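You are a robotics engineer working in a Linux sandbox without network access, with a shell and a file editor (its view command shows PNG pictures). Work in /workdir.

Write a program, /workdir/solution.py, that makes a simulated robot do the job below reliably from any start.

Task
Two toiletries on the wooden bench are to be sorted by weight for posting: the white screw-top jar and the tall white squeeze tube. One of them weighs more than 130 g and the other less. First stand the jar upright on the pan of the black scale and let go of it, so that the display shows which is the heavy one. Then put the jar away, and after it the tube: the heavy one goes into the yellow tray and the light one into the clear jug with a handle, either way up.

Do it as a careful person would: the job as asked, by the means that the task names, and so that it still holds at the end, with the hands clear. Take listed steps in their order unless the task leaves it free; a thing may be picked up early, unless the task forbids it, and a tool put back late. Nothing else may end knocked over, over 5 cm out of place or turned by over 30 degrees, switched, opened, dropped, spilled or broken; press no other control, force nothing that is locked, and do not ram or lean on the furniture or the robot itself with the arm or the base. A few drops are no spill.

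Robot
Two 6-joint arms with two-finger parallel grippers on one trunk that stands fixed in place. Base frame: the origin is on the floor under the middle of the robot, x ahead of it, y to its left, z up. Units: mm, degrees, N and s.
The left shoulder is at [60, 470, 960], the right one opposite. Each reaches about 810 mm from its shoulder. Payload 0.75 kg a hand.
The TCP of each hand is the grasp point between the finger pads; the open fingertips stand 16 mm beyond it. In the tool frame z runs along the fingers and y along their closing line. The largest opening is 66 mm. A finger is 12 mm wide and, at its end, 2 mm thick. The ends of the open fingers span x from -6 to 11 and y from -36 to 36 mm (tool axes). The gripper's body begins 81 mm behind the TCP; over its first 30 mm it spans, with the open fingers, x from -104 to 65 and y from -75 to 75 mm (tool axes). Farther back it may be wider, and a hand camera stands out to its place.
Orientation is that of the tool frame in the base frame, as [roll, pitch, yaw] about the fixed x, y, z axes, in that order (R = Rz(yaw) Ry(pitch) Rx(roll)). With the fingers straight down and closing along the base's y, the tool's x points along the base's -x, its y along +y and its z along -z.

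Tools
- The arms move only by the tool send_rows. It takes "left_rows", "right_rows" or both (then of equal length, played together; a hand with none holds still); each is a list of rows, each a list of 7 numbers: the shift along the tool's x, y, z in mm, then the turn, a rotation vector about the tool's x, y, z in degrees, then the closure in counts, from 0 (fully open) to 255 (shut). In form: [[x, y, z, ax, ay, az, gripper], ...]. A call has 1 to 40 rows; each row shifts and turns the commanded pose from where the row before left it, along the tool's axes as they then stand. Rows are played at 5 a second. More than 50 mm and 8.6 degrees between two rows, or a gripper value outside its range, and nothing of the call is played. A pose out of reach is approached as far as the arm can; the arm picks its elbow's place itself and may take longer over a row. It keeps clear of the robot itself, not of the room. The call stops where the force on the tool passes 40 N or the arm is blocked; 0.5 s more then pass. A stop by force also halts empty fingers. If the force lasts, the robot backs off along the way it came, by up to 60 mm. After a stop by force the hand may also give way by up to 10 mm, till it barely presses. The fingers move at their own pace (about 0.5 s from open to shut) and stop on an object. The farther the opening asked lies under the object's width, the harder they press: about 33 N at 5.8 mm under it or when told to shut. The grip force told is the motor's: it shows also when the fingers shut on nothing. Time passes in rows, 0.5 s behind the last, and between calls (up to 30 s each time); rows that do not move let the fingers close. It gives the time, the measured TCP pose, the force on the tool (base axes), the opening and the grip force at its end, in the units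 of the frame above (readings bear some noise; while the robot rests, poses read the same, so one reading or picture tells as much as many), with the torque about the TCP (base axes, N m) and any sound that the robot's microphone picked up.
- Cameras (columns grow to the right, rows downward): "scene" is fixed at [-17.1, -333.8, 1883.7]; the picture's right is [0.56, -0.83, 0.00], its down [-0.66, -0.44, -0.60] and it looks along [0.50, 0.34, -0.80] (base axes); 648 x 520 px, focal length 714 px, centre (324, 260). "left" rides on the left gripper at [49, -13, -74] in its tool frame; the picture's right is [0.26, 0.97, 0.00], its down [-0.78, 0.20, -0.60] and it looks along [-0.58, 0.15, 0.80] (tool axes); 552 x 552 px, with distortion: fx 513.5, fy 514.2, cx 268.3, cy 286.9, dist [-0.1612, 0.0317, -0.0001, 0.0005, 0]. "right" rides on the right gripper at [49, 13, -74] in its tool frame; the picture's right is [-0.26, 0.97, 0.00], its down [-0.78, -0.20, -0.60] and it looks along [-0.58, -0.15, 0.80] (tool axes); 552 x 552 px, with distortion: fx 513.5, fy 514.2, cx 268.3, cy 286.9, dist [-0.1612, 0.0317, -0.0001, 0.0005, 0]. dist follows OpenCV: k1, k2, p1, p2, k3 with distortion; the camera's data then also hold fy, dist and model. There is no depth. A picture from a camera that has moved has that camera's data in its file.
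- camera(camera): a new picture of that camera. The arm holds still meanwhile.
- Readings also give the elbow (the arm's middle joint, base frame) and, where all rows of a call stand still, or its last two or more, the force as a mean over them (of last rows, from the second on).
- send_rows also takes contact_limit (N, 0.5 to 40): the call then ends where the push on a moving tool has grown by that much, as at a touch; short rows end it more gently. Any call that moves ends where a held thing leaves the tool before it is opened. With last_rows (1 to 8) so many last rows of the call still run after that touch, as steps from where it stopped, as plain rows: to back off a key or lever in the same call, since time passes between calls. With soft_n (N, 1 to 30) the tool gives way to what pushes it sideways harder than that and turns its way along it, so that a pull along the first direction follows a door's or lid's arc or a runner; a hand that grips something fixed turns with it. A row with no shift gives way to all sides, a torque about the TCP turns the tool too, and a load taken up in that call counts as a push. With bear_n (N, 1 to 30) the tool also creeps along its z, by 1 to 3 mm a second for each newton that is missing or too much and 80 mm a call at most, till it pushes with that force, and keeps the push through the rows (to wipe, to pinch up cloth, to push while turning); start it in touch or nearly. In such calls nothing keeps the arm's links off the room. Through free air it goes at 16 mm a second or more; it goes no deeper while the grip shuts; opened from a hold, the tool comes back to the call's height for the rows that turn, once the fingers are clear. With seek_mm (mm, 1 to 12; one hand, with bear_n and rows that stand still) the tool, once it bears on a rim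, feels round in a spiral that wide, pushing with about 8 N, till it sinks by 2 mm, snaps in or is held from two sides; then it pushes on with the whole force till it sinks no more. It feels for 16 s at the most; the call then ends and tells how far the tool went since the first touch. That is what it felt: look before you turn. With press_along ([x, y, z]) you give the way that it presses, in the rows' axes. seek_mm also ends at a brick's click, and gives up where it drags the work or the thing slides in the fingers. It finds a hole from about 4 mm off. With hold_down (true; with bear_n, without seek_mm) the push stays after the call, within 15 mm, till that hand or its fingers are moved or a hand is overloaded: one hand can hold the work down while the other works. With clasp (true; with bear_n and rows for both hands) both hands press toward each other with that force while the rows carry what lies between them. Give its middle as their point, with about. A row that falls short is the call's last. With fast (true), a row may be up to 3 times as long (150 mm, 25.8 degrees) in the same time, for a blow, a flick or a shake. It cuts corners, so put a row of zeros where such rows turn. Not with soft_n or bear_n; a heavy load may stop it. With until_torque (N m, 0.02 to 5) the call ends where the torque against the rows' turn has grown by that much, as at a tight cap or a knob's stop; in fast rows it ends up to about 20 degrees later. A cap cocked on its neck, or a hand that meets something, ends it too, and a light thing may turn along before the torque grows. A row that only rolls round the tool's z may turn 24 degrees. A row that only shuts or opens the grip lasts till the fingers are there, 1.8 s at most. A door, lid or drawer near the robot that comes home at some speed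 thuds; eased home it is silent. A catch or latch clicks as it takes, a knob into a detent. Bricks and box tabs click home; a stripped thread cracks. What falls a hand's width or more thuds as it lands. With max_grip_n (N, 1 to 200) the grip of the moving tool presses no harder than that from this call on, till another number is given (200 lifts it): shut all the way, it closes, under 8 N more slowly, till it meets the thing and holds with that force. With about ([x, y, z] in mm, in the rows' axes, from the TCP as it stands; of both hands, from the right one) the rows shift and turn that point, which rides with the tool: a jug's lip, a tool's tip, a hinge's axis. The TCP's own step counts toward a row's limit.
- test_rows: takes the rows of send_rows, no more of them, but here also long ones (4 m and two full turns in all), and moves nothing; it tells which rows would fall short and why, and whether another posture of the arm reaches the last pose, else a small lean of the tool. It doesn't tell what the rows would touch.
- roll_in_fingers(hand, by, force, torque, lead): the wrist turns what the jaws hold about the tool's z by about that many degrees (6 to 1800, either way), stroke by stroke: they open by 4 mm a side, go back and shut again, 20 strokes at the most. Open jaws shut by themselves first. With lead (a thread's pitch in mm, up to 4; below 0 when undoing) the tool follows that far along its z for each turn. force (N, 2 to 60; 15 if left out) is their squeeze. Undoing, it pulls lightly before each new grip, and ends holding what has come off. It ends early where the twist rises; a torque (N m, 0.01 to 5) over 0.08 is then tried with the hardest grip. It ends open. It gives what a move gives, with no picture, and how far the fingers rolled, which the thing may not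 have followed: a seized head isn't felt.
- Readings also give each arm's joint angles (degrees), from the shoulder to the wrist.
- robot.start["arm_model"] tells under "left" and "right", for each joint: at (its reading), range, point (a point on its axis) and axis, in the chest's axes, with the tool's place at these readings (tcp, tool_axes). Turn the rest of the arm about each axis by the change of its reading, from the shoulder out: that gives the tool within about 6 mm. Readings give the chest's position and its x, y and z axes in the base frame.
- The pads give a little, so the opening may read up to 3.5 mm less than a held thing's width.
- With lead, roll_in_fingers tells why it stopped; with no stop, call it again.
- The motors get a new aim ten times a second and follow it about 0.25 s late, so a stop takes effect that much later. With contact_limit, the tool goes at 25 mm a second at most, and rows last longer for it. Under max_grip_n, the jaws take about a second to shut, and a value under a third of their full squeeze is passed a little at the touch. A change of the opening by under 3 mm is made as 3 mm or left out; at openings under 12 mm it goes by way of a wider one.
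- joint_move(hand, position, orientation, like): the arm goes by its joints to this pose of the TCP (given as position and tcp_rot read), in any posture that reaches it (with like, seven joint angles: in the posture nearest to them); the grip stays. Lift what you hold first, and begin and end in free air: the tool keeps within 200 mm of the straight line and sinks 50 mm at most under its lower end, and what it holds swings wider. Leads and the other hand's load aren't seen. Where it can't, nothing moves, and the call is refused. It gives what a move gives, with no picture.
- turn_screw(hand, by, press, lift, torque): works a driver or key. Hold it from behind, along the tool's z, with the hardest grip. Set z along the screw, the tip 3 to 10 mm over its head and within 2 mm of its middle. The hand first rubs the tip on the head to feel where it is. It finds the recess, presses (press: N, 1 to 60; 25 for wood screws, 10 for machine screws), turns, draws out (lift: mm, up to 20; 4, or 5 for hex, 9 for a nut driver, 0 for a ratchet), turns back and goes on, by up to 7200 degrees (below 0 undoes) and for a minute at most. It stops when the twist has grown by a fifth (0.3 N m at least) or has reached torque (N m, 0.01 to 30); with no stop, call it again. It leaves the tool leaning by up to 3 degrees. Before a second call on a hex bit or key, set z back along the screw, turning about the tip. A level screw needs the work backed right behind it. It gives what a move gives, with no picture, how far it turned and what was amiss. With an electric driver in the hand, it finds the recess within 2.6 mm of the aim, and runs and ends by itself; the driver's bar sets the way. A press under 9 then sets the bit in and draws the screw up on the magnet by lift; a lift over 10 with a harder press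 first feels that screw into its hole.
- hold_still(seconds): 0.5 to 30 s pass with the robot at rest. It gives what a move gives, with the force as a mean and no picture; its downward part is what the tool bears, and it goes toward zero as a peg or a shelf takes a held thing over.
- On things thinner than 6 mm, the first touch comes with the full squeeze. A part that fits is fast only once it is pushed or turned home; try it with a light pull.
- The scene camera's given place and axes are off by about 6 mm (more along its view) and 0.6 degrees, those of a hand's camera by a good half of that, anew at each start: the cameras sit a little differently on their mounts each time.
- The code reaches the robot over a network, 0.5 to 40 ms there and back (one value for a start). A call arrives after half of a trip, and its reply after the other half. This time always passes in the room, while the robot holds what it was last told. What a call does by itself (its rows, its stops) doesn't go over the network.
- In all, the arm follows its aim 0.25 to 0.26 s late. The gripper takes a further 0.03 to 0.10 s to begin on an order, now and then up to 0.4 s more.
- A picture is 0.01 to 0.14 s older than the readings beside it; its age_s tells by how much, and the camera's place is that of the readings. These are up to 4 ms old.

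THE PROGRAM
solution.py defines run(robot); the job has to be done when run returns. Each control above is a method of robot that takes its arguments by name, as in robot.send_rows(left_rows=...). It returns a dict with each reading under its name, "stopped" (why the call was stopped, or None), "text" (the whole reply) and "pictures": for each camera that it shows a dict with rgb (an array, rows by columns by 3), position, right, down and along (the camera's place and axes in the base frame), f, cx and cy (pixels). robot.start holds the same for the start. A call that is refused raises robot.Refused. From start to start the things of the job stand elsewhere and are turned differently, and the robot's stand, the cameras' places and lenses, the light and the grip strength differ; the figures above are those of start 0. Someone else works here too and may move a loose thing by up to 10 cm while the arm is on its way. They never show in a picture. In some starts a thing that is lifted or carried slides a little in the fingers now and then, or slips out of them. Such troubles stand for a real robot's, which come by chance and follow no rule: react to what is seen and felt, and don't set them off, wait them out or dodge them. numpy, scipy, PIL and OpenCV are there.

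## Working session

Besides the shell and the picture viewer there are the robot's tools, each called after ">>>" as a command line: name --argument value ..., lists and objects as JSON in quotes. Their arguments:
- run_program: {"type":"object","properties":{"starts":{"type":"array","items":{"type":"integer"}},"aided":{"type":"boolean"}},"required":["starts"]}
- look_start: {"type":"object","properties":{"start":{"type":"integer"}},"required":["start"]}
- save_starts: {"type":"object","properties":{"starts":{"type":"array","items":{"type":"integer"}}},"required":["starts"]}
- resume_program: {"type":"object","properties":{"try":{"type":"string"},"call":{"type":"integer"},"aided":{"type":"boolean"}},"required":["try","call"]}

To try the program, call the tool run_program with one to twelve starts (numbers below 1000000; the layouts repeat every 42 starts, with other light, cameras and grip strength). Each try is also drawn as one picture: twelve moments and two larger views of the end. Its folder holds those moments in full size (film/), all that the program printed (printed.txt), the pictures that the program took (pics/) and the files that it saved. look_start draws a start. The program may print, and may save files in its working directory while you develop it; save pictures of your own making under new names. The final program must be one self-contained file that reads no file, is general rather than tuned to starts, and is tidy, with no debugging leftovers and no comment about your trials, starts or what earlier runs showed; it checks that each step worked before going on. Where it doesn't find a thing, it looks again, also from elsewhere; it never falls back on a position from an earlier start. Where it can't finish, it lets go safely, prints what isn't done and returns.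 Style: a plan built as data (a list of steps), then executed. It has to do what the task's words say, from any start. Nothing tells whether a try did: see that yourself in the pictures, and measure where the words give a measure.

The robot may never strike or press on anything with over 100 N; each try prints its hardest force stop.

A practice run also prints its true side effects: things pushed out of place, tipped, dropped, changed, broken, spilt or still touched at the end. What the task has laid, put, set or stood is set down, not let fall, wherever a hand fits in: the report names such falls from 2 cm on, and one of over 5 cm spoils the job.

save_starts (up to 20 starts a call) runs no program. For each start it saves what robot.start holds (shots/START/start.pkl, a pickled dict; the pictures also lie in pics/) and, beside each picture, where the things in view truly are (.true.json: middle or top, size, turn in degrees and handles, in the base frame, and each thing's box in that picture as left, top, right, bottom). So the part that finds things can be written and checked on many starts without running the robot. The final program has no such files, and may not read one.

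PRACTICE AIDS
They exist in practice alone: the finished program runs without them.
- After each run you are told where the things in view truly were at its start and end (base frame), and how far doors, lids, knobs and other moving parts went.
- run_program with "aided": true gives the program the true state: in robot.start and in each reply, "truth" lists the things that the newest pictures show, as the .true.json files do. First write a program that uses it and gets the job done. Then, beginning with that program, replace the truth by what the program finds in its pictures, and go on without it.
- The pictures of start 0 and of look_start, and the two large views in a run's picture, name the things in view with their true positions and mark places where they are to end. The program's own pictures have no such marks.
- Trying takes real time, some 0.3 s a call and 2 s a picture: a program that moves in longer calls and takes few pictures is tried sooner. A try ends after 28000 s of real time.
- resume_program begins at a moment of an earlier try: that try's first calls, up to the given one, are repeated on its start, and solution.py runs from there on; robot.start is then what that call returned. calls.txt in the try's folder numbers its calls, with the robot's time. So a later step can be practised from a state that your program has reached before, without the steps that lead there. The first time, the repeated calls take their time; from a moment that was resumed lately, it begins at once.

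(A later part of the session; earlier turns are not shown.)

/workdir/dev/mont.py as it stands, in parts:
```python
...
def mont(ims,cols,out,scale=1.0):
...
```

```bash
cd /workdir; grep -n -A14 "transfer vitamin jar" runs/005_start2/printed.txt | tail -1 >/dev/null; awk '/transfer vitamin jar/{n++} n==2' runs/005_start2/printed.txt | sed -n 9,24p | cut -c1-150
cat > dev/kin.py <<'E'
import numpy as np
from scipy.spatial.transform import Rotation as Rot
L1,L2,L3=305.9,300.0,199.8
def ik(side,p,R):
    sh=np.array([60,470 if side=='left' else -470,960.])
    w=p-L3*R[:,2]-sh; h=np.arctan2(w[1],w[0]); r=np.hypot(w[0],w[1]); d=np.linalg.norm(w)
    e=np.arccos(np.clip((d*d-L1*L1-L2*L2)/(2*L1*L2),-1,1))
    a=np.arctan2(r,w[2])-np.arctan2(L2*np.sin(e),L1+L2*np.cos(e))
    M=Rot.from_euler('ZY',[h,a+e]).as_matrix().T@R
    return np.degrees([h,a,e,*Rot.from_matrix(M).as_euler('ZYZ')])
def meas(side,q):
    s=-1 if side=='left' else 1
    return np.array([s*q[0],q[1]+11.25,q[3]-11.25,s*q[4],q[5],s*q[6]])
E
python3 - <<'E'
import pickle,glob,sys,numpy as np
sys.path.insert(0,'dev'); from kin import *
np.set_printoptions(precision=2,suppress=True,linewidth=200)
for f in sorted(glob.glob('runs/005_*/log.pkl')):
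    LOG,MOV=pickle.load(open(f,'rb'))
    for side in ('right','left'):
        prev=None; rows=[]; chk=[]
        for s,p,R,q,mp,mR,held,st in MOV:
            if s!=side: continue
            qc=ik(s,p,R); qm=ik(s,mp,mR); chk.append(qm-meas(s,q))
            if prev is not None and not st: rows.append((qc-prev,qm-qc))
            prev=qc
        if len(rows)<5: continue
        D=np.array([r[0] for r in rows]); E=np.array([r[1] for r in rows])
        print(f[5:15],side,'fwd',np.array([np.median(E[D[:,j]>3,j]) for j in range(6)]),'rev',np.array([np.median(E[D[:,j]<-3,j]) for j in range(6)]),'chk',np.abs(chk).max(0))
LOG,MOV=pickle.load(open('runs/005_start2/log.pkl','rb'))
prev=None
for s,p,R,q,mp,mR,held,st in MOV[:36]:
    if s!='right': continue
    qc=ik(s,p,R); qm=ik(s,mp,mR)
    if prev is not None: print(qc.round(0),(qc-prev).round(1),qm-qc,int(held))
    prev=qc
E
```

```text
    moved vitamin jar [574.  21. 969.] -> [571.  25. 969.] 0 84.0
    moved vitamin jar lid [ 574.   21. 1016.] -> [ 571.   25. 1016.] 0 84.0
right t 41.2 cmd [ 575.2   22.4 1019.6] err [ 1.  -0.7 -9.2] F [-22.2, -21.0, -7.9] w 48.0 32.5 None []
    moved vitamin jar [571.  25. 969.] -> [572.  24. 995.] 1 84.0
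    moved vitamin jar lid [ 571.   25. 1016.] -> [ 572.   25. 1042.] 1 84.0
right t 42.3 cmd [ 566.8   14.1 1036. ] err [  2.8   1.3 -38.4] F [20.5, 19.4, -0.2] w 48.0 32.2 None []
right t 45.1 cmd [ 510. -180. 1022.] err [  1.8   2.8 -18.6] F [13.8, 9.5, -2.1] w 48.0 32.3 None []
    moved vitamin jar [572.  24. 995.] -> [ 508. -173.  989.] 2 75.0
    moved pocket finds tray inside [ 520. -180.  904.] -> [ 500. -266.  904.] None -177.0
    moved vitamin jar lid [ 572.   25. 1042.] -> [ 509. -173. 1036.] 2 75.0
    moved pocket finds tray [ 520. -180.  920.] -> [ 500. -266.  920.] 0 -177.0
off [-4.8  4.2  1.6] tilt 2
right t 46.5 cmd [ 494.8 -270.2 1020.4] err [  4.2   1.5 -13.7] F [12.9, 6.1, -3.9] w 48.0 33.4 None []
right t 47.2 cmd [ 491.  -271.6 1032.7] err [  1.6   0.2 -17.9] F [4.2, 2.6, -9.9] w 48.0 32.5 None []
right t 47.9 cmd [ 493.  -270.6 1037.8] err [  1.2  -0.3 -17.9] F [-0.5, 0.4, -10.6] w 48.0 32.6 None []
right t 49.2 cmd [ 493.  -270.6  997.8] err [1.4 0.2 8.3] F [0.0, 0.2, 10.6] w 48.0 32.6 None []
005_start1 right fwd [  nan -0.33 -0.2    nan -0.24   nan] rev [ nan 2.07 0.92  nan 0.58  nan] chk [0.05 0.09 0.18 0.31 0.2  0.41]
005_start2 right fwd [-0.06 -0.18 -0.39 -0.27  0.04 -0.63] rev [0.09 2.18 0.62 0.45 0.39 0.  ] chk [0.09 0.24 0.4  0.66 0.28 0.68]
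005_start2 left fwd [-0.3   0.1  -0.76  0.09  0.09 -0.45] rev [-0.06  1.08  0.35  0.89  0.6   0.13] chk [0.08 0.12 0.13 0.09 0.1  0.14]
005_start4 right fwd [ 0.02 -0.02 -0.71   nan  0.2    nan] rev [0.56 2.32 0.47  nan 0.73  nan] chk [0.09 0.35 0.61 0.23 0.36 0.24]
005_start5 right fwd [-0.28  0.17 -0.64   nan  0.01   nan] rev [0.3  1.88 0.08  nan 0.74  nan] chk [0.06 0.14 0.34 0.36 0.25 0.45]
005_start6 right fwd [-0.15 -0.18 -0.21  0.31 -0.32 -0.21] rev [ 0.24  1.79  0.82 -0.01  0.64  0.59] chk [0.11 0.24 0.41 0.74 0.27 0.68]
005_start6 left fwd [-0.13 -0.67 -0.34  0.14 -0.33 -0.26] rev [-0.12  0.86  1.04  0.93  0.28  0.38] chk [0.08 0.16 0.19 0.12 0.16 0.14]
005_start7 right fwd [-0.17 -0.13 -0.4  -0.7   0.05  0.21] rev [ 0.36  1.77  0.81 -0.24  0.74  0.4 ] chk [0.1  0.14 0.26 0.76 0.18 0.8 ]
005_start7 left fwd [-0.58 -0.25 -0.33  0.11 -0.54 -0.3 ] rev [-0.01  1.38  0.76  0.75  0.21  0.06] chk [0.06 0.24 0.35 0.12 0.19 0.12]
[ 50.   8. 103.   0.  19.  -0.] [  0.    3.8  16.1   0.  -19.9  -0. ] [ 0.17 -0.24 -0.39 -0.7   0.53  0.19] 0
[50. 17. 99.  0. 15. -0.] [ 0.   8.2 -4.2 -0.  -4.   0. ] [-0.12 -0.18  0.62 -0.27  0.36 -0.28] 0
[50. 17. 97. -1. 16.  1.] [ 0.2  0.3 -1.1 -0.5  0.8  0.7] [-0.33 -0.12  0.63 -0.04 -0.22 -0.63] 0
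[50. 25. 93.  0. 12. -0.] [-0.2  8.  -4.3  0.5 -3.7 -0.7] [-0.12 -0.11  0.61  0.02  0.29 -0.63] 0
[50. 25. 92. -1. 13.  1.] [ 0.2  0.2 -1.1 -0.5  0.9  0.6] [-0.27 -0.14  0.71  0.07 -0.17 -0.76] 0
[50. 25. 92. -1. 13.  1.] [0. 0. 0. 0. 0. 0.] [-0.25 -0.02  0.54 -0.45 -0.12 -0.24] 0
[50. 23. 89. -0. 18.  0.] [ 0.  -2.3 -2.9  0.1  5.2 -0.2] [-0.26  2.26  0.55 -0.99  0.08  0.22] 1
[50. 21. 87.  0. 22. -0.] [-0.2 -2.1 -2.   0.4  4.1 -0.5] [-0.13  2.49  0.37 -1.13  0.24  0.61] 1
[44. 57. 27.  0. 46. -0.] [ -6.5  36.8 -60.3  -0.   23.5   0. ] [ 0.12  0.54  0.18 -0.42  0.18 -0.23] 1
[43. 58. 26.  1. 46. -1.] [-0.6  0.3 -0.7  0.6  0.4 -0.8] [ 0.09  0.75 -0.28 -0.4   0.33 -0.27] 1
[43. 58. 24.  1. 48. -1.] [-0.   0.2 -1.7 -0.   1.5  0. ] [ 0.12  0.68 -0.12 -0.41  0.23 -0.25] 1
[43. 57. 32.  1. 41. -1.] [ 0.  -0.9  7.4  0.1 -6.5 -0.1] [ 0.13  1.63 -0.5  -0.33  0.07 -0.28] 1
[43. 57. 33.  1. 40. -1.] [ 0.  -0.   0.8  0.  -0.8 -0. ] [ 0.11  1.5  -0.8  -0.3   0.1  -0.3 ] 1
[43. 57. 33.  1. 40. -1.] [0. 0. 0. 0. 0. 0.] [ 0.07  1.48 -0.75 -0.19  0.16 -0.28] 1
[43. 34. 55.  1. 41. -1.] [ -0.1 -22.7  21.8   0.1   0.9  -0.2] [ 0.02  2.65 -0.92 -0.15 -0.04 -0.37] 0
[ -0.  -8.  80.   0. 109.   0.] [-43.  -42.3  25.   -0.7  67.7   1.2] [ 0.59  0.75  0.65  0.12 -0.6   0.53] 0
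[44. 37. 40. -0. 55.  0.] [ 43.7  45.4 -39.   -0.1 -53.7  -0.1] [-0.06 -0.45  0.91 -0.7   0.84  0.27] 0
[44. 36. 55.  0. 42. -0.] [  0.   -1.6  14.8   0.  -13.3  -0. ] [ 0.11  1.3  -0.33 -0.85  0.72  0.2 ] 0
[44. 49. 42. -0. 42.  0.] [  0.   13.5 -13.3  -0.   -0.1   0. ] [ 0.17 -0.41  1.31 -0.88  0.    0.35] 0
[44. 50. 39.  0. 43. -0.] [-0.   1.  -2.6  0.   1.7 -0. ] [ 0.14 -0.08  0.8  -0.82 -0.12  0.27] 0
[44. 60. 28. -0. 45.  0.] [  0.    9.7 -11.1  -0.    1.4   0. ] [ 0.14 -0.14  0.7  -0.8   0.14  0.24] 0
[44. 61. 26. -0. 46.  0.] [ 0.   0.8 -2.2 -0.   1.4  0. ] [ 0.16 -0.13  0.91 -0.9  -0.18  0.39] 0
[44. 61. 26. -0. 46.  0.] [0. 0. 0. 0. 0. 0.] [ 0.11  0.46 -0.14 -0.84 -0.03  0.31] 0
[44. 63. 17. -0. 54.  0.] [ 0.   1.8 -9.3  0.   7.4 -0. ] [ 0.07  0.59  0.26 -0.75 -0.05  0.35] 1
[44. 58. 23.  0. 52. -0.] [-0.  -4.8  6.   0.  -1.2 -0. ] [ 0.07  3.28 -0.36 -0.67  0.38  0.23] 1
[33. 20. 88. -0. 26.  0.] [-10.9 -38.1  64.9  -0.  -26.8   0. ] [ 0.25  2.23 -0.4  -0.65  0.26  0.27] 1
[ 21.  10. 100.  21.  25. -27.] [-11.7  -9.6  12.6  20.8  -1.  -27. ] [ 0.07  2.14 -0.6  -0.52  0.    0.23] 1
[ 21.   9. 100.  19.  27. -25.] [ 0.  -1.5 -0.7 -1.6  2.1  1.8] [-0.02  2.    0.21 -0.08 -0.08 -0.19] 1
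[ 21.   9.  98.  18.  28. -24.] [ 0.   0.1 -1.1 -0.7  1.   0.8] [-0.1   1.86  0.35  0.1  -0.04 -0.34] 1
[ 21.  11. 103.  25.  21. -31.] [ 0.   2.7  4.9  6.3 -7.1 -6.9] [-0.11 -0.58 -0.6  -0.01  0.42 -0.22] 1
[ 21.  12. 104.  26.  20. -32.] [ 0.   0.3  0.4  0.9 -0.7 -1. ] [-0.12 -0.94 -0.77 -0.16  0.4   0.19] 1
[ 21.  12. 104.  27.  19. -33.] [ 0.   0.3  0.4  1.  -0.7 -1. ] [ 0.01 -1.21 -0.88 -0.41  0.21  0.51] 1
numpy/_core/fromnumeric.py:3860: RuntimeWarning: Mean of empty slice.
  return _methods._mean(a, axis=axis, dtype=dtype,
numpy/_core/_methods.py:144: RuntimeWarning: invalid value encountered in scalar divide
  ret = ret.dtype.type(ret / rcount)
```

```bash
cd /workdir; python3 - <<'E'
import pickle,glob,sys,numpy as np,cv2
sys.path.insert(0,'dev'); from mont import mont
LOG,MOV=pickle.load(open('runs/005_start2/log.pkl','rb'))
print([(i,l['cam'][0],l['tag'][:12]) for i,l in enumerate(LOG)])
ims=[]
sel=[l for l in LOG if l['cam']!='scene' and (l['tag'].startswith(('display','at hand','hover hand','down hand')) )]+[LOG[3],LOG[6]]
for l in sel:
    im=l['pic']['rgb']; im=(255*(im/255.)**0.6).astype(np.uint8).copy()
    cv2.putText(im,l['tag']+' %.0f'%l['w'],(5,20),0,0.6,(255,0,0),2); ims.append(im)
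mont(ims,3,'dev/m1.png',1.1)
E
```

```text
[(0, 'r', 'pre vitamin '), (1, 's', 'pre vitamin '), (2, 'r', 'near vitamin'), (3, 'r', 'at vitamin j'), (4, 'r', 'gripped vita'), (5, 'r', 'lifted vitam'), (6, 'r', 'hover vitami'), (7, 's', 'hover vitami'), (8, 'r', 'low vitamin '), (9, 'r', 'down vitamin'), (10, 'r', 'open vitamin'), (11, 'r', 'back vitamin'), (12, 's', 'back vitamin'), (13, 'l', 'display'), (14, 's', 'display'), (15, 'r', 'pre vitamin '), (16, 's', 'pre vitamin '), (17, 'r', 'near vitamin'), (18, 'r', 'at vitamin j'), (19, 'r', 'gripped vita'), (20, 'r', 'lifted vitam'), (21, 'r', 'hover vitami'), (22, 's', 'hover vitami'), (23, 'r', 'low vitamin '), (24, 'r', 'down vitamin'), (25, 'r', 'open vitamin'), (26, 'r', 'back vitamin'), (27, 's', 'back vitamin'), (28, 'l', 'pre hand cre'), (29, 's', 'pre hand cre'), (30, 'l', 'near hand cr'), (31, 'l', 'at hand crea'), (32, 'l', 'gripped hand'), (33, 'l', 'lifted hand '), (34, 'l', 'hover hand c'), (35, 's', 'hover hand c'), (36, 'l', 'low hand cre'), (37, 'l', 'down hand cr'), (38, 'l', 'open hand cr'), (39, 'l', 'back hand cr'), (40, 's', 'back hand cr'), (41, 's', 'end')]
```

View /workdir/dev/m1.png

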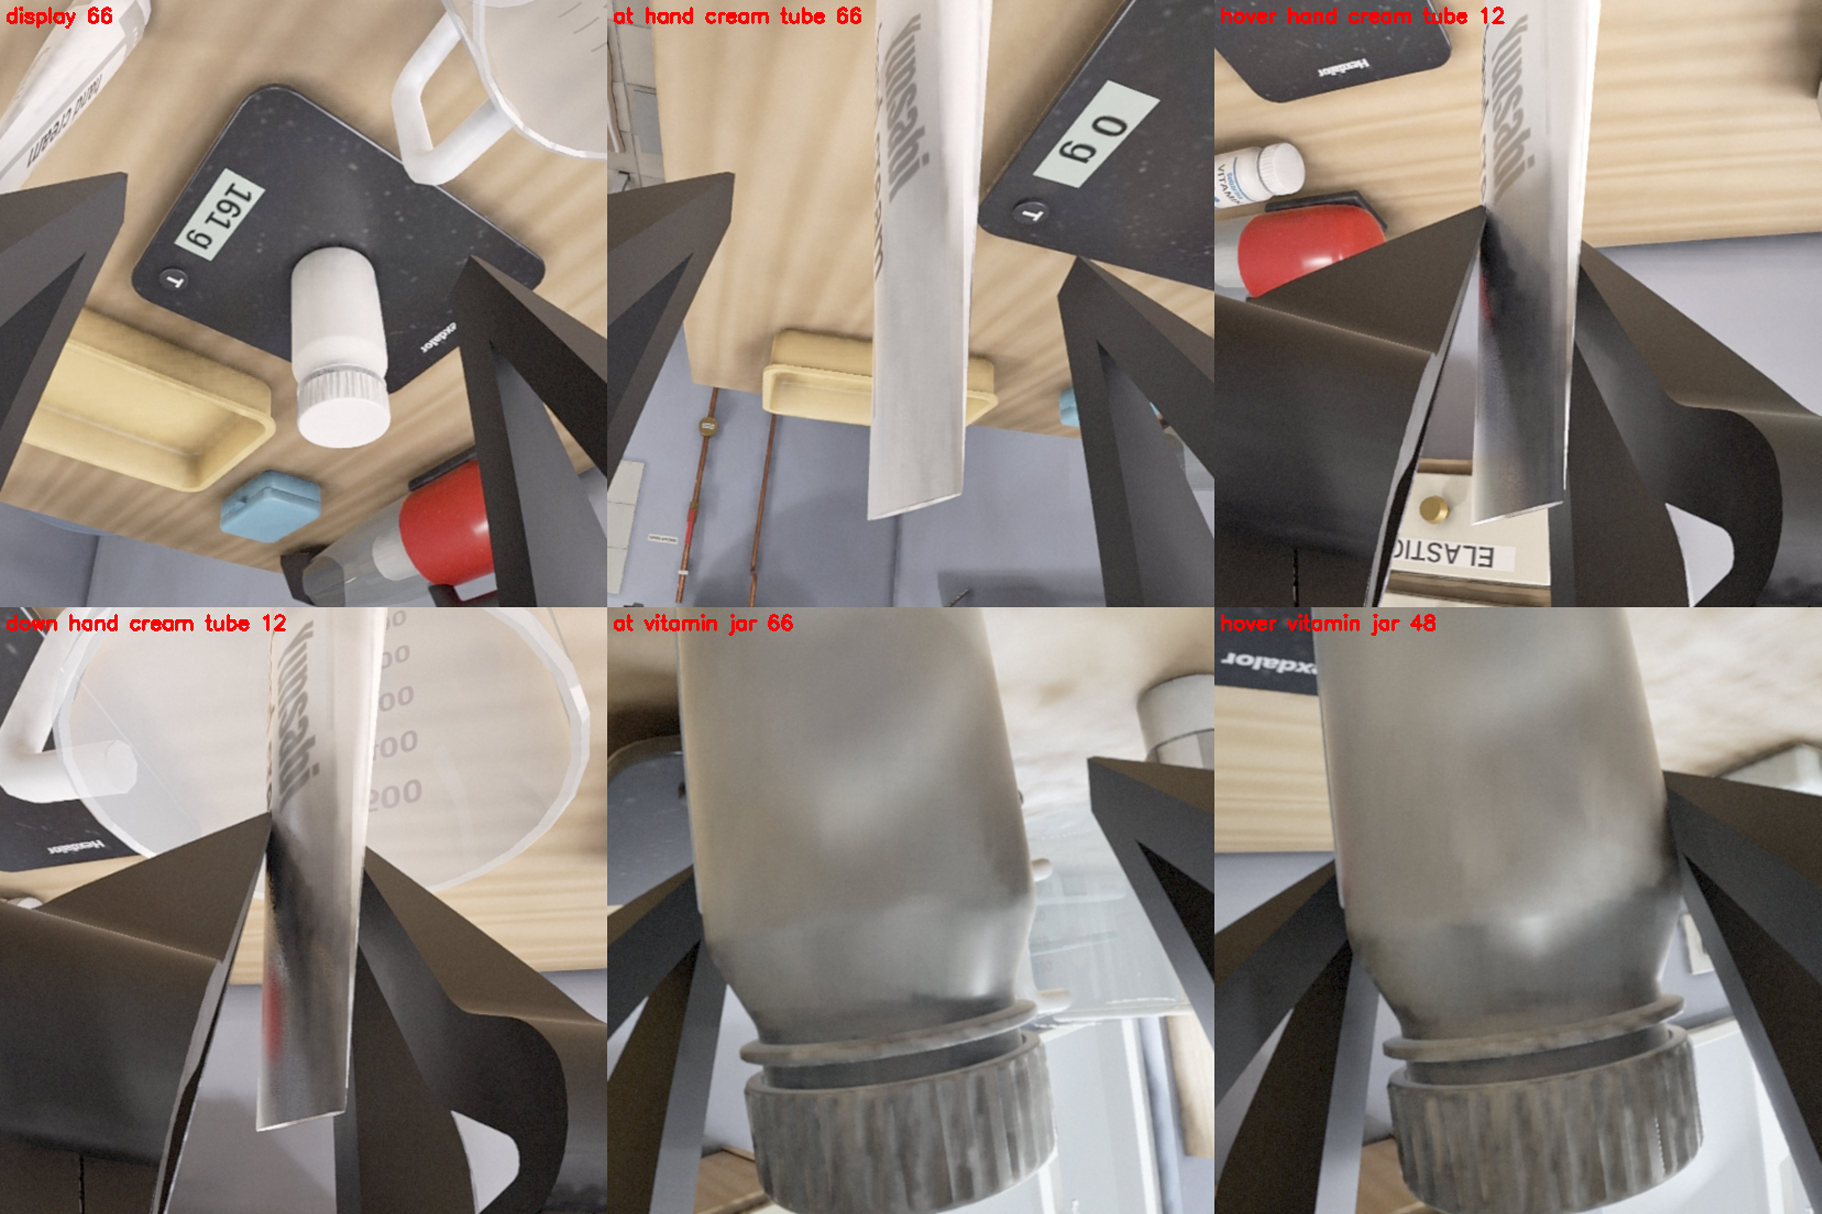

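```bash
cd /workdir; python3 - <<'E'
import pickle,glob,sys,numpy as np,cv2
from scipy.spatial.transform import Rotation as Rot
np.set_printoptions(precision=3,suppress=True,linewidth=200)
acc={}
for side in ('left','right'):
    P=[];M=[];I=[];ms=[]
    for i in range(60):
        s=pickle.load(open(f'shots/{i}/start.pkl','rb')); c=s['pictures'][side]
        p=np.array(s[side+'_position']); R=Rot.from_euler('xyz',s[side+'_tcp_rot'],degrees=True).as_matrix()
        P.append(R.T@(c['position']-p)); M.append(np.array([c['right'],c['down'],c['along']])@R); I.append([c['f'],c.get('fy',0),c['cx'],c['cy'],*c.get('dist',[0]*5)[:2],*c['rgb'].shape[:2]])
    P,M,I=map(np.array,(P,M,I))
    print(side,P.mean(0),P.std(0),P.min(0),P.max(0)); print(M.mean(0).ravel(),M.std(0).ravel()); print(I.min(0),I.max(0))
    print(P[:6])
E
```

```text
left [ 48.454 -12.935 -73.519] [0.932 0.782 0.184] [ 47.115 -14.389 -73.901] [ 49.957 -11.288 -73.09 ]
[ 0.256  0.967  0.    -0.776  0.206 -0.597 -0.577  0.153  0.802] [0.001 0.    0.001 0.001 0.001 0.001 0.001 0.001 0.   ]
[513.5   514.2   268.3   286.9    -0.161   0.032 552.    552.   ] [513.5   514.2   268.3   286.9    -0.161   0.032 552.    552.   ]
[[ 49.745 -12.629 -73.647]
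 [ 47.737 -12.289 -73.69 ]
 [ 48.84  -13.816 -73.661]
 [ 49.287 -12.629 -73.721]
 [ 47.766 -11.911 -73.63 ]
 [ 49.436 -11.586 -73.677]]
right [ 48.725  12.856 -74.716] [0.9   0.761 0.234] [ 47.2    11.539 -75.077] [ 50.593  14.106 -73.838]
[-0.256  0.967 -0.    -0.776 -0.205 -0.597 -0.577 -0.153  0.802] [0.001 0.    0.001 0.001 0.001 0.001 0.001 0.001 0.001]
[513.5   514.2   268.3   286.9    -0.161   0.032 552.    552.   ] [513.5   514.2   268.3   286.9    -0.161   0.032 552.    552.   ]
[[ 47.821  13.13  -74.445]
 [ 48.769  11.825 -74.387]
 [ 48.546  13.646 -74.639]
 [ 47.77   13.205 -74.791]
 [ 48.596  11.802 -74.799]
 [ 47.246  12.449 -74.95 ]]
```

```bash
cd /workdir; python3 - <<'E'
import pickle,glob,sys,numpy as np,cv2
sys.path.insert(0,'dev'); from mont import mont
np.set_printoptions(precision=2,suppress=True,linewidth=200)
for f in ['runs/005_start2/log.pkl','runs/005_start7/log.pkl']:
  LOG,MOV=pickle.load(open(f,'rb'))
  for side in('left','right'):
    P=np.array([l['R'].T@(l['pic']['position']-l['p']) for l in LOG if l['cam']==side]); print(side,P.mean(0),P.std(0))
ims=[]
for side in ('left','right'):
    A=[]
    for i in range(60):
        s=pickle.load(open(f'shots/{i}/start.pkl','rb')); c=s['pictures'][side]
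        K=np.array([[c['f'],0,c['cx']],[0,c['fy'],c['cy']],[0,0,1]])
        A.append(cv2.undistort(c['rgb'],K,c['dist']).astype(float))
    A=np.array(A); m=np.median(A,0); im=(255*(m/255)**0.5).astype(np.uint8).copy()
    for k in range(0,552,50):
        for j in range(0,552,50): cv2.circle(im,(k,j),1,(255,0,0),-1)
    ims.append(im); np.save(f'dev/med_{side}.npy',m)
mont(ims,2,'dev/m1.png',1.6)
E
```

```text
left [ 48.29 -13.54 -73.36] [0.38 0.25 0.19]
right [ 47.8   13.53 -73.96] [0.17 0.19 0.18]
left [ 49.03 -13.86 -73.66] [0.62 0.31 0.35]
right [ 47.15  12.97 -73.53] [0.13 0.16 0.2 ]
```

View /workdir/dev/m1.png

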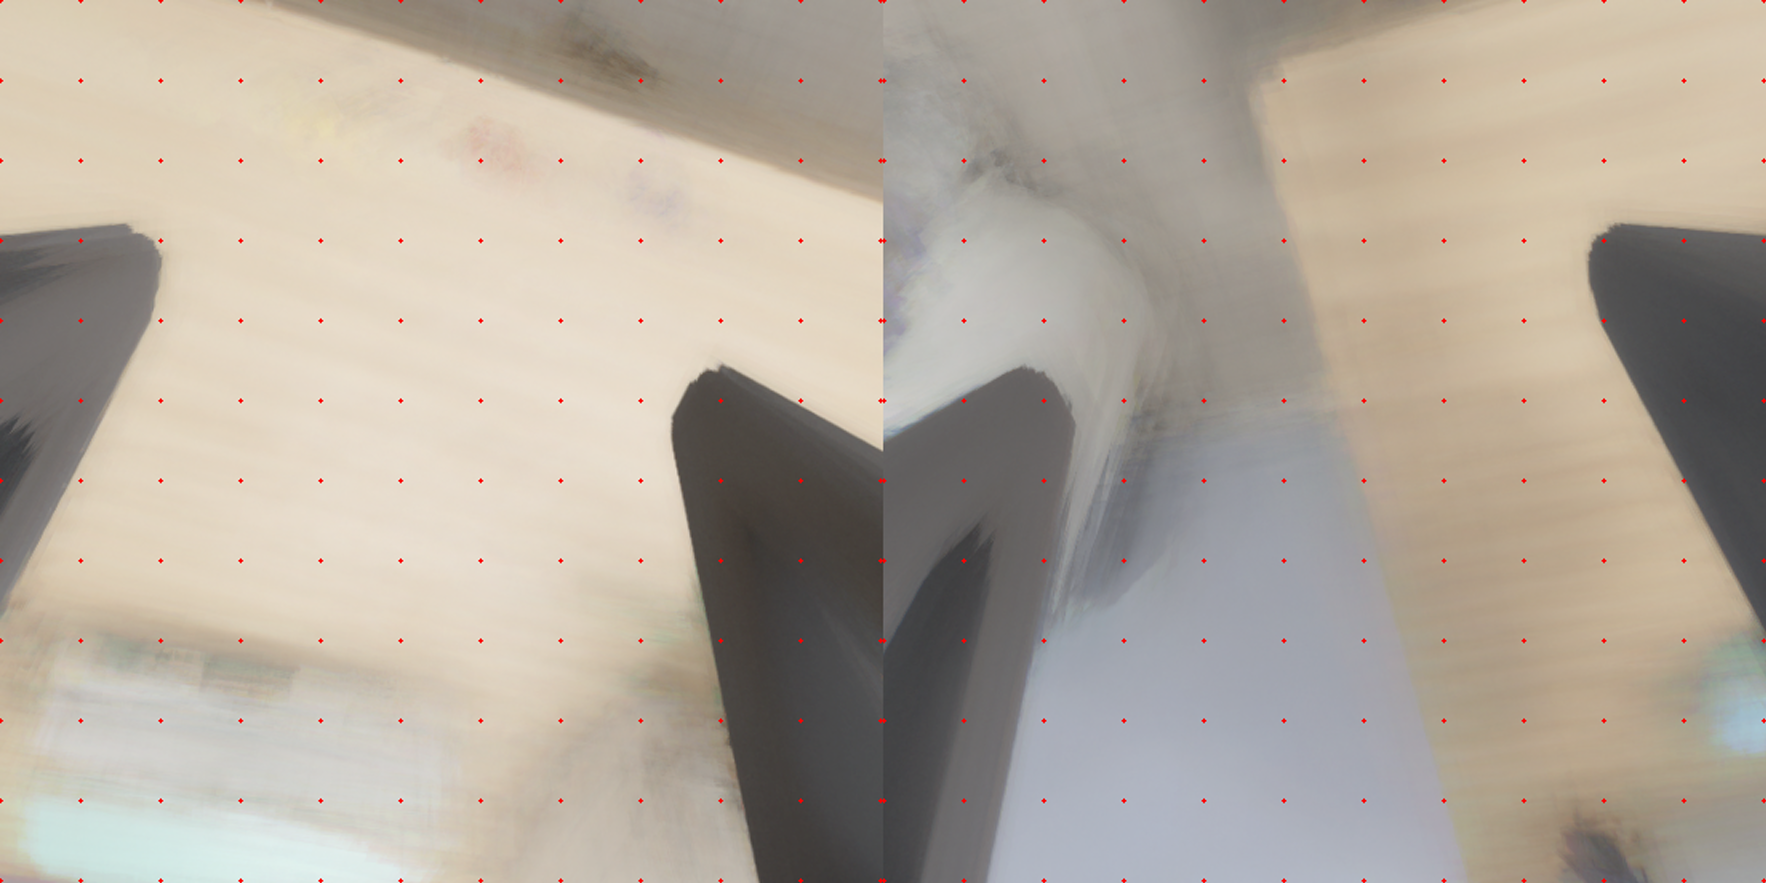

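```bash
mkdir -p /workdir/src; cd /workdir; cat > dev/v0.py <<'E'
import numpy as np, cv2
from scipy.spatial.transform import Rotation
BENCH=900.
def turn(v): return cv2.Rodrigues(np.radians(np.asarray(v,float)))[0]
def pose(p=(0,0,0),R=None):
    T=np.eye(4); T[:3,3]=p
    if R is not None: T[:3,:3]=R
    return T
def inv(T): return pose(-T[:3,:3].T@T[:3,3],T[:3,:3].T)
def apply(T,P): return np.asarray(P)@T[:3,:3].T+T[:3,3]
def ring(z,a,b=None,n=32):
    t=np.linspace(0,2*np.pi,n,endpoint=False)
    return np.column_stack([a*np.cos(t),(a if b is None else b)*np.sin(t),np.full(n,z)])
def plate(z,lx,ly,r,at=(0,0)):
    pts=[]
    for k,(sx,sy) in enumerate([(1,1),(-1,1),(-1,-1),(1,-1)]):
        for t in np.linspace(k,k+1,5 if r else 1)*np.pi/2:
            pts.append([at[0]+sx*(lx/2-r)+r*np.cos(t),at[1]+sy*(ly/2-r)+r*np.sin(t),z])
    return np.array(pts)
class Shape:
    def __init__(s,parts,loops=()):
        s.parts=[np.vstack(p) for p in parts]; s.loops=list(loops)
class View:
    def __init__(s,pic):
        rgb=pic['rgb']; s.f=pic['f']; s.c=np.array([pic['cx'],pic['cy']])
        s.valid=np.ones(rgb.shape[:2],np.uint8)
        if 'dist' in pic:
            K=np.array([[pic['f'],0,pic['cx']],[0,pic['fy'],pic['cy']],[0,0,1]])
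            s.c=s.c+20; size=(rgb.shape[1]+40,rgb.shape[0]+40)
            N=np.array([[s.f,0,s.c[0]],[0,s.f,s.c[1]],[0,0,1]])
            m=cv2.initUndistortRectifyMap(K,np.asarray(pic['dist'],float),None,N,size,cv2.CV_32FC1)
            s.valid=cv2.remap(s.valid,*m,cv2.INTER_NEAREST); rgb=cv2.remap(rgb,*m,cv2.INTER_LINEAR,borderMode=cv2.BORDER_REPLICATE)
        s.valid=cv2.erode(s.valid,np.ones((5,5),np.uint8),borderValue=0)
        s.rgb=rgb; s.T=pose(pic['position'],Rotation.from_matrix(np.column_stack([pic['right'],pic['down'],pic['along']])).as_matrix())
        g=np.log(cv2.GaussianBlur(rgb.astype(np.float32),(0,0),0.8)+30)
        s.tone=np.dstack([g.mean(2),2*(g[...,0]-g[...,1]),2*(g[...,1]-g[...,2])])
        gx=cv2.Sobel(s.tone,cv2.CV_32F,1,0,scale=1/8); gy=cv2.Sobel(s.tone,cv2.CV_32F,0,1,scale=1/8)
        J=np.dstack([(gx*gx-gy*gy).sum(2),2*(gx*gy).sum(2),(gx*gx+gy*gy).sum(2)])
        s.J=cv2.GaussianBlur(J,(0,0),0.7)*s.valid[...,None]
        s.field=s.J[...,:2]/(s.J[...,2:]+0.025**2)
    def px(s,P): return s.f*P[...,:2]/np.maximum(P[...,2:],1)+s.c
def sample(img,uv):
    flat=uv.reshape(-1,2).astype(np.float32); n=len(flat)
    m=np.resize(flat,(n//1024+1,1024,2))
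    out=cv2.remap(img,m,None,cv2.INTER_LINEAR)
    return out.reshape(-1,*img.shape[2:])[:n].reshape(*uv.shape[:-1],*img.shape[2:])
def hulls(view,shape,M):
    out=[]
    for part in shape.parts:
        P=apply(M,part); keep=P[:,2]>12
        if keep.sum()>3:
            uv=view.px(P[keep]).astype(np.float32); i=cv2.convexHull(uv,returnPoints=False).ravel()
            out.append((part[keep][i],uv[i]))
    return out
def along(loop,step):
    loop=np.vstack([loop,loop[:1]]); d=np.diff(loop,axis=0); l=np.linalg.norm(d,axis=1); c=np.r_[0,np.cumsum(l)]
    t=np.arange(step/2,c[-1],step); i=np.searchsorted(c,t,side='right')-1; u=d[i]/l[i,None]
    return loop[i]+u*(t-c[i])[:,None],u
def inside(poly,uv,margin):
    d=np.roll(poly,-1,0)-poly; n=np.column_stack([d[:,1],-d[:,0]])/(np.linalg.norm(d,axis=1)[:,None]+1e-9)
    return ((uv@n.T-(poly*n).sum(1))<-margin).all(1)
def outline(view,shape,M,step):
    H=hulls(view,shape,M); P=[np.zeros((0,3))];U=[np.zeros((0,3))]
    for k,(loop,_) in enumerate(H):
        p,u=along(loop,step); uv=view.px(apply(M,p)); keep=np.ones(len(p),bool)
        for j,(_,poly) in enumerate(H):
            if j!=k: keep&=~inside(poly,uv,-1)
        P.append(p[keep]);U.append(u[keep])
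    eye=inv(M)[:3,3]
    for loop in shape.loops:
        if eye[2]>loop[0,2]:
            p,u=along(loop,step); uv=view.px(apply(M,p)); keep=np.zeros(len(p),bool)
            for _,poly in H: keep|=inside(poly,uv,1.5)
            P.append(p[keep]);U.append(u[keep])
    P,U=np.vstack(P),np.vstack(U); keep=apply(M,P)[:,2]>12
    return P[keep],U[keep]
def image_edges(view,M,P,U):
    uv=view.px(apply(M,P)); t=view.px(apply(M,P+0.5*U))-uv
    n=np.column_stack([t[:,1],-t[:,0]])/(np.linalg.norm(t,axis=1)[:,None]+1e-9)
    return uv,n
def double(n): return np.stack([n[...,0]**2-n[...,1]**2,2*n[...,0]*n[...,1]],-1)
def nearest_edge(view,uv,n,reach):
    d=np.arange(-np.ceil(reach)-1,np.ceil(reach)+1.5)
    J=sample(view.J,uv[:,None]+d[:,None]*n[:,None])
    e=np.maximum(2*(J[...,:2]*double(n)[:,None]).sum(2)-J[...,2],0); g=np.sqrt(e)
    peak=(g[:,1:-1]>=g[:,:-2])&(g[:,1:-1]>g[:,2:])
    q=g[:,1:-1]/(g[:,1:-1]+0.04)*peak
    k=(q*np.exp(-(d[1:-1]/reach)**2)).argmax(1); i=np.arange(len(k))
    a,b,c=g[i,k],g[i,k+1],g[i,k+2]
    return d[k+1]+np.clip(0.5*(a-c)/np.minimum(a-2*b+c,-1e-9),-0.5,0.5),q[i,k]
def fit(terms,sigma,x=None,reaches=(8,6,4,3,2,2),step=4):
    sigma=np.asarray(sigma,float); x=np.zeros(len(sigma)) if x is None else np.array(x,float)
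    for reach in reaches:
        found=[]
        for view,shape,M,free in terms:
            m=M(x); P,U=outline(view,shape,m,step); uv,n=image_edges(view,m,P,U)
            ok=sample(free,uv)>0; P,uv,n=P[ok],uv[ok],n[ok]
            if len(P)<4: continue
            d,q=nearest_edge(view,uv,n,reach)
            A=np.column_stack([((view.px(apply(M(x+e),P))-uv)*n).sum(1)*20 for e in 0.05*np.eye(len(x))])
            found.append((A,d,q))
        if not found: break
        A,d,q=(np.concatenate(v) for v in zip(*found)); dx=np.zeros(len(x))
        for _ in range(4):
            w=q*q/(1+((d-A@dx)/(0.3*reach))**2)/(0.6*reach)**2
            Hs=A.T@(w[:,None]*A)+np.diag(sigma**-2.)
            dx=np.linalg.solve(Hs,A.T@(w*d)-x/sigma**2)
        x=x+dx
    return x
def support(view,shape,M,free,step=4):
    P,U=outline(view,shape,M,step); uv,n=image_edges(view,M,P,U); ok=sample(free,uv)>0
    if ok.sum()<4: return 0.,0.
    return float((sample(view.field,uv[ok])*double(n[ok])).sum(1).mean()),ok.mean()
def draw(im,view,shape,M,col=(255,0,0),step=3,k=1):
    P,U=outline(view,shape,M,step)
    for u in view.px(apply(M,P)):
        if np.abs(u).max()<5000: cv2.circle(im,tuple(int(v) for v in np.round((u+0.5)*k-0.5)),1 if k>1 else 0,col,-1)
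def mk_jar(v=(22,3,77,19.5,85,22.3,105.5)):
    return Shape([[ring(0,v[0]),ring(v[1],25),ring(v[2],25),ring(v[4],v[3])],[ring(90,v[5]),ring(v[6],v[5])]],[ring(v[6],v[5])])
def mk_tube(v=(14,20,15.5,24,21.5,1,17.5,11,90,19.5,5.5,140)):
    return Shape([[ring(0,v[0]),ring(v[1],v[0])],[ring(v[3],v[2]),ring(v[8],v[6],v[7]),ring(v[11],v[9],v[10]),plate(180,2*v[4],2*v[5],0)]])
def mk_jug(v=(40,47.5,125)):
    return Shape([[ring(0,v[0]),ring(v[2],v[1])]],[ring(v[2],v[1]-0.5)])
def mk_tray(v=(200,140,20,188,128,16,186,126,14)):
    return Shape([[plate(0,*v[3:6]),plate(40,*v[:3])]],[plate(40,*v[:3]),plate(40,*v[6:9])])
def mk_scale(v=(220,170,18,17,-83,0,28,66)):
    return Shape([[plate(v[3]-6,*v[:3]),plate(18,*v[:3])]],[plate(18,v[6],v[7],0,v[4:6])])
def mk_finger(side,v=(-5,8,1,-14,14,-14,14,22,16)):
    p=[(v[0],0,v[8]),(v[1],0,v[8]),(v[0],v[2],v[8]),(v[1],v[2],v[8]),(v[3],0,-40),(v[4],0,-40),(v[5],v[7],-40),(v[6],v[7],-40)]
    return Shape([[np.array(p,float)*[1,side,1]]])
def true_poses(things):
    out={}
    for x in things:
        n=x['name']; c=np.array(x.get('centre',x.get('top'))); y=x.get('yaw',0); u=np.array([np.cos(np.radians(y)),np.sin(np.radians(y)),0])
        if x.get('tilt') and x['tilt']>6: continue
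        if n=='vitamin jar': out['jar']=pose(c-[0,0,51.3],turn([0,0,y]))
        if n=='hand cream tube': out['tube']=pose(c-[0,0,90],turn([0,0,y]))
        if n=='measuring jug': out['jug']=pose(c+21.6*u-[0,0,63],turn([0,0,y+180]))
        if n=='pocket finds tray inside': out['tray']=pose(c-[0,0,4],turn([0,0,y]))
        if n=='dosing scale pan':
            R=turn([0,0,y+90]); out['scale']=pose(c-[0,0,18]-18*R[:,0],R)
    return out
E
cat > dev/t1.py <<'E'
import sys,pickle,json; sys.path.insert(0,'dev')
from v0 import *; from mont import mont
np.set_printoptions(precision=2,suppress=True,linewidth=200)
S=dict(jar=mk_jar(),tube=mk_tube(),jug=mk_jug(),tray=mk_tray(),scale=mk_scale())
ims=[]
for i in (2,5,11,22):
    s=pickle.load(open(f'shots/{i}/start.pkl','rb')); v=View(s['pictures']['scene'])
    T=true_poses(json.load(open(f'shots/{i}/pics/000_scene.true.json'))['things'])
    cam=lambda x: inv(v.T@pose(x[:3],turn(x[3:6])))
    terms=[(v,S[n],(lambda x,n=n: cam(x)@T[n]),v.valid) for n in S]
    x=fit(terms,[4,4,8,.6,.6,.6],reaches=(20,14,10,6,4,3,2,2))
    print(i,x,{n:round(support(v,S[n],cam(x)@T[n],v.valid)[0],2) for n in S})
    k=3; im=cv2.resize(v.rgb,None,fx=k,fy=k,interpolation=cv2.INTER_CUBIC)
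    for n in S: draw(im,v,S[n],cam(x)@T[n],k=k,step=6)
    c=(v.px(apply(cam(x),[500,10,930]))*k).astype(int); c=np.clip(c,[420,420],[648*k-420,520*k-420])
    ims.append(im[c[1]-420:c[1]+420,c[0]-420:c[0]+420])
mont(ims,2,'dev/m1.png')
E
python3 dev/t1.py
```

```text
2 [ 0.53  2.87  7.4  -0.   -0.09 -0.14] {'jar': 0.83, 'tube': 0.92, 'jug': 0.8, 'tray': 0.61, 'scale': 0.71}
5 [-3.06  5.94  2.47 -0.66  0.07  0.05] {'jar': 0.84, 'tube': 0.87, 'jug': 0.77, 'tray': 0.68, 'scale': 0.73}
11 [ 2.51 -5.29  9.02 -0.36 -0.13 -0.76] {'jar': 0.75, 'tube': 0.68, 'jug': 0.74, 'tray': 0.74, 'scale': 0.79}
22 [  2.82  -1.17 -19.37  -0.26  -0.38  -0.8 ] {'jar': 0.47, 'tube': 0.56, 'jug': 0.54, 'tray': 0.72, 'scale': 0.67}
```

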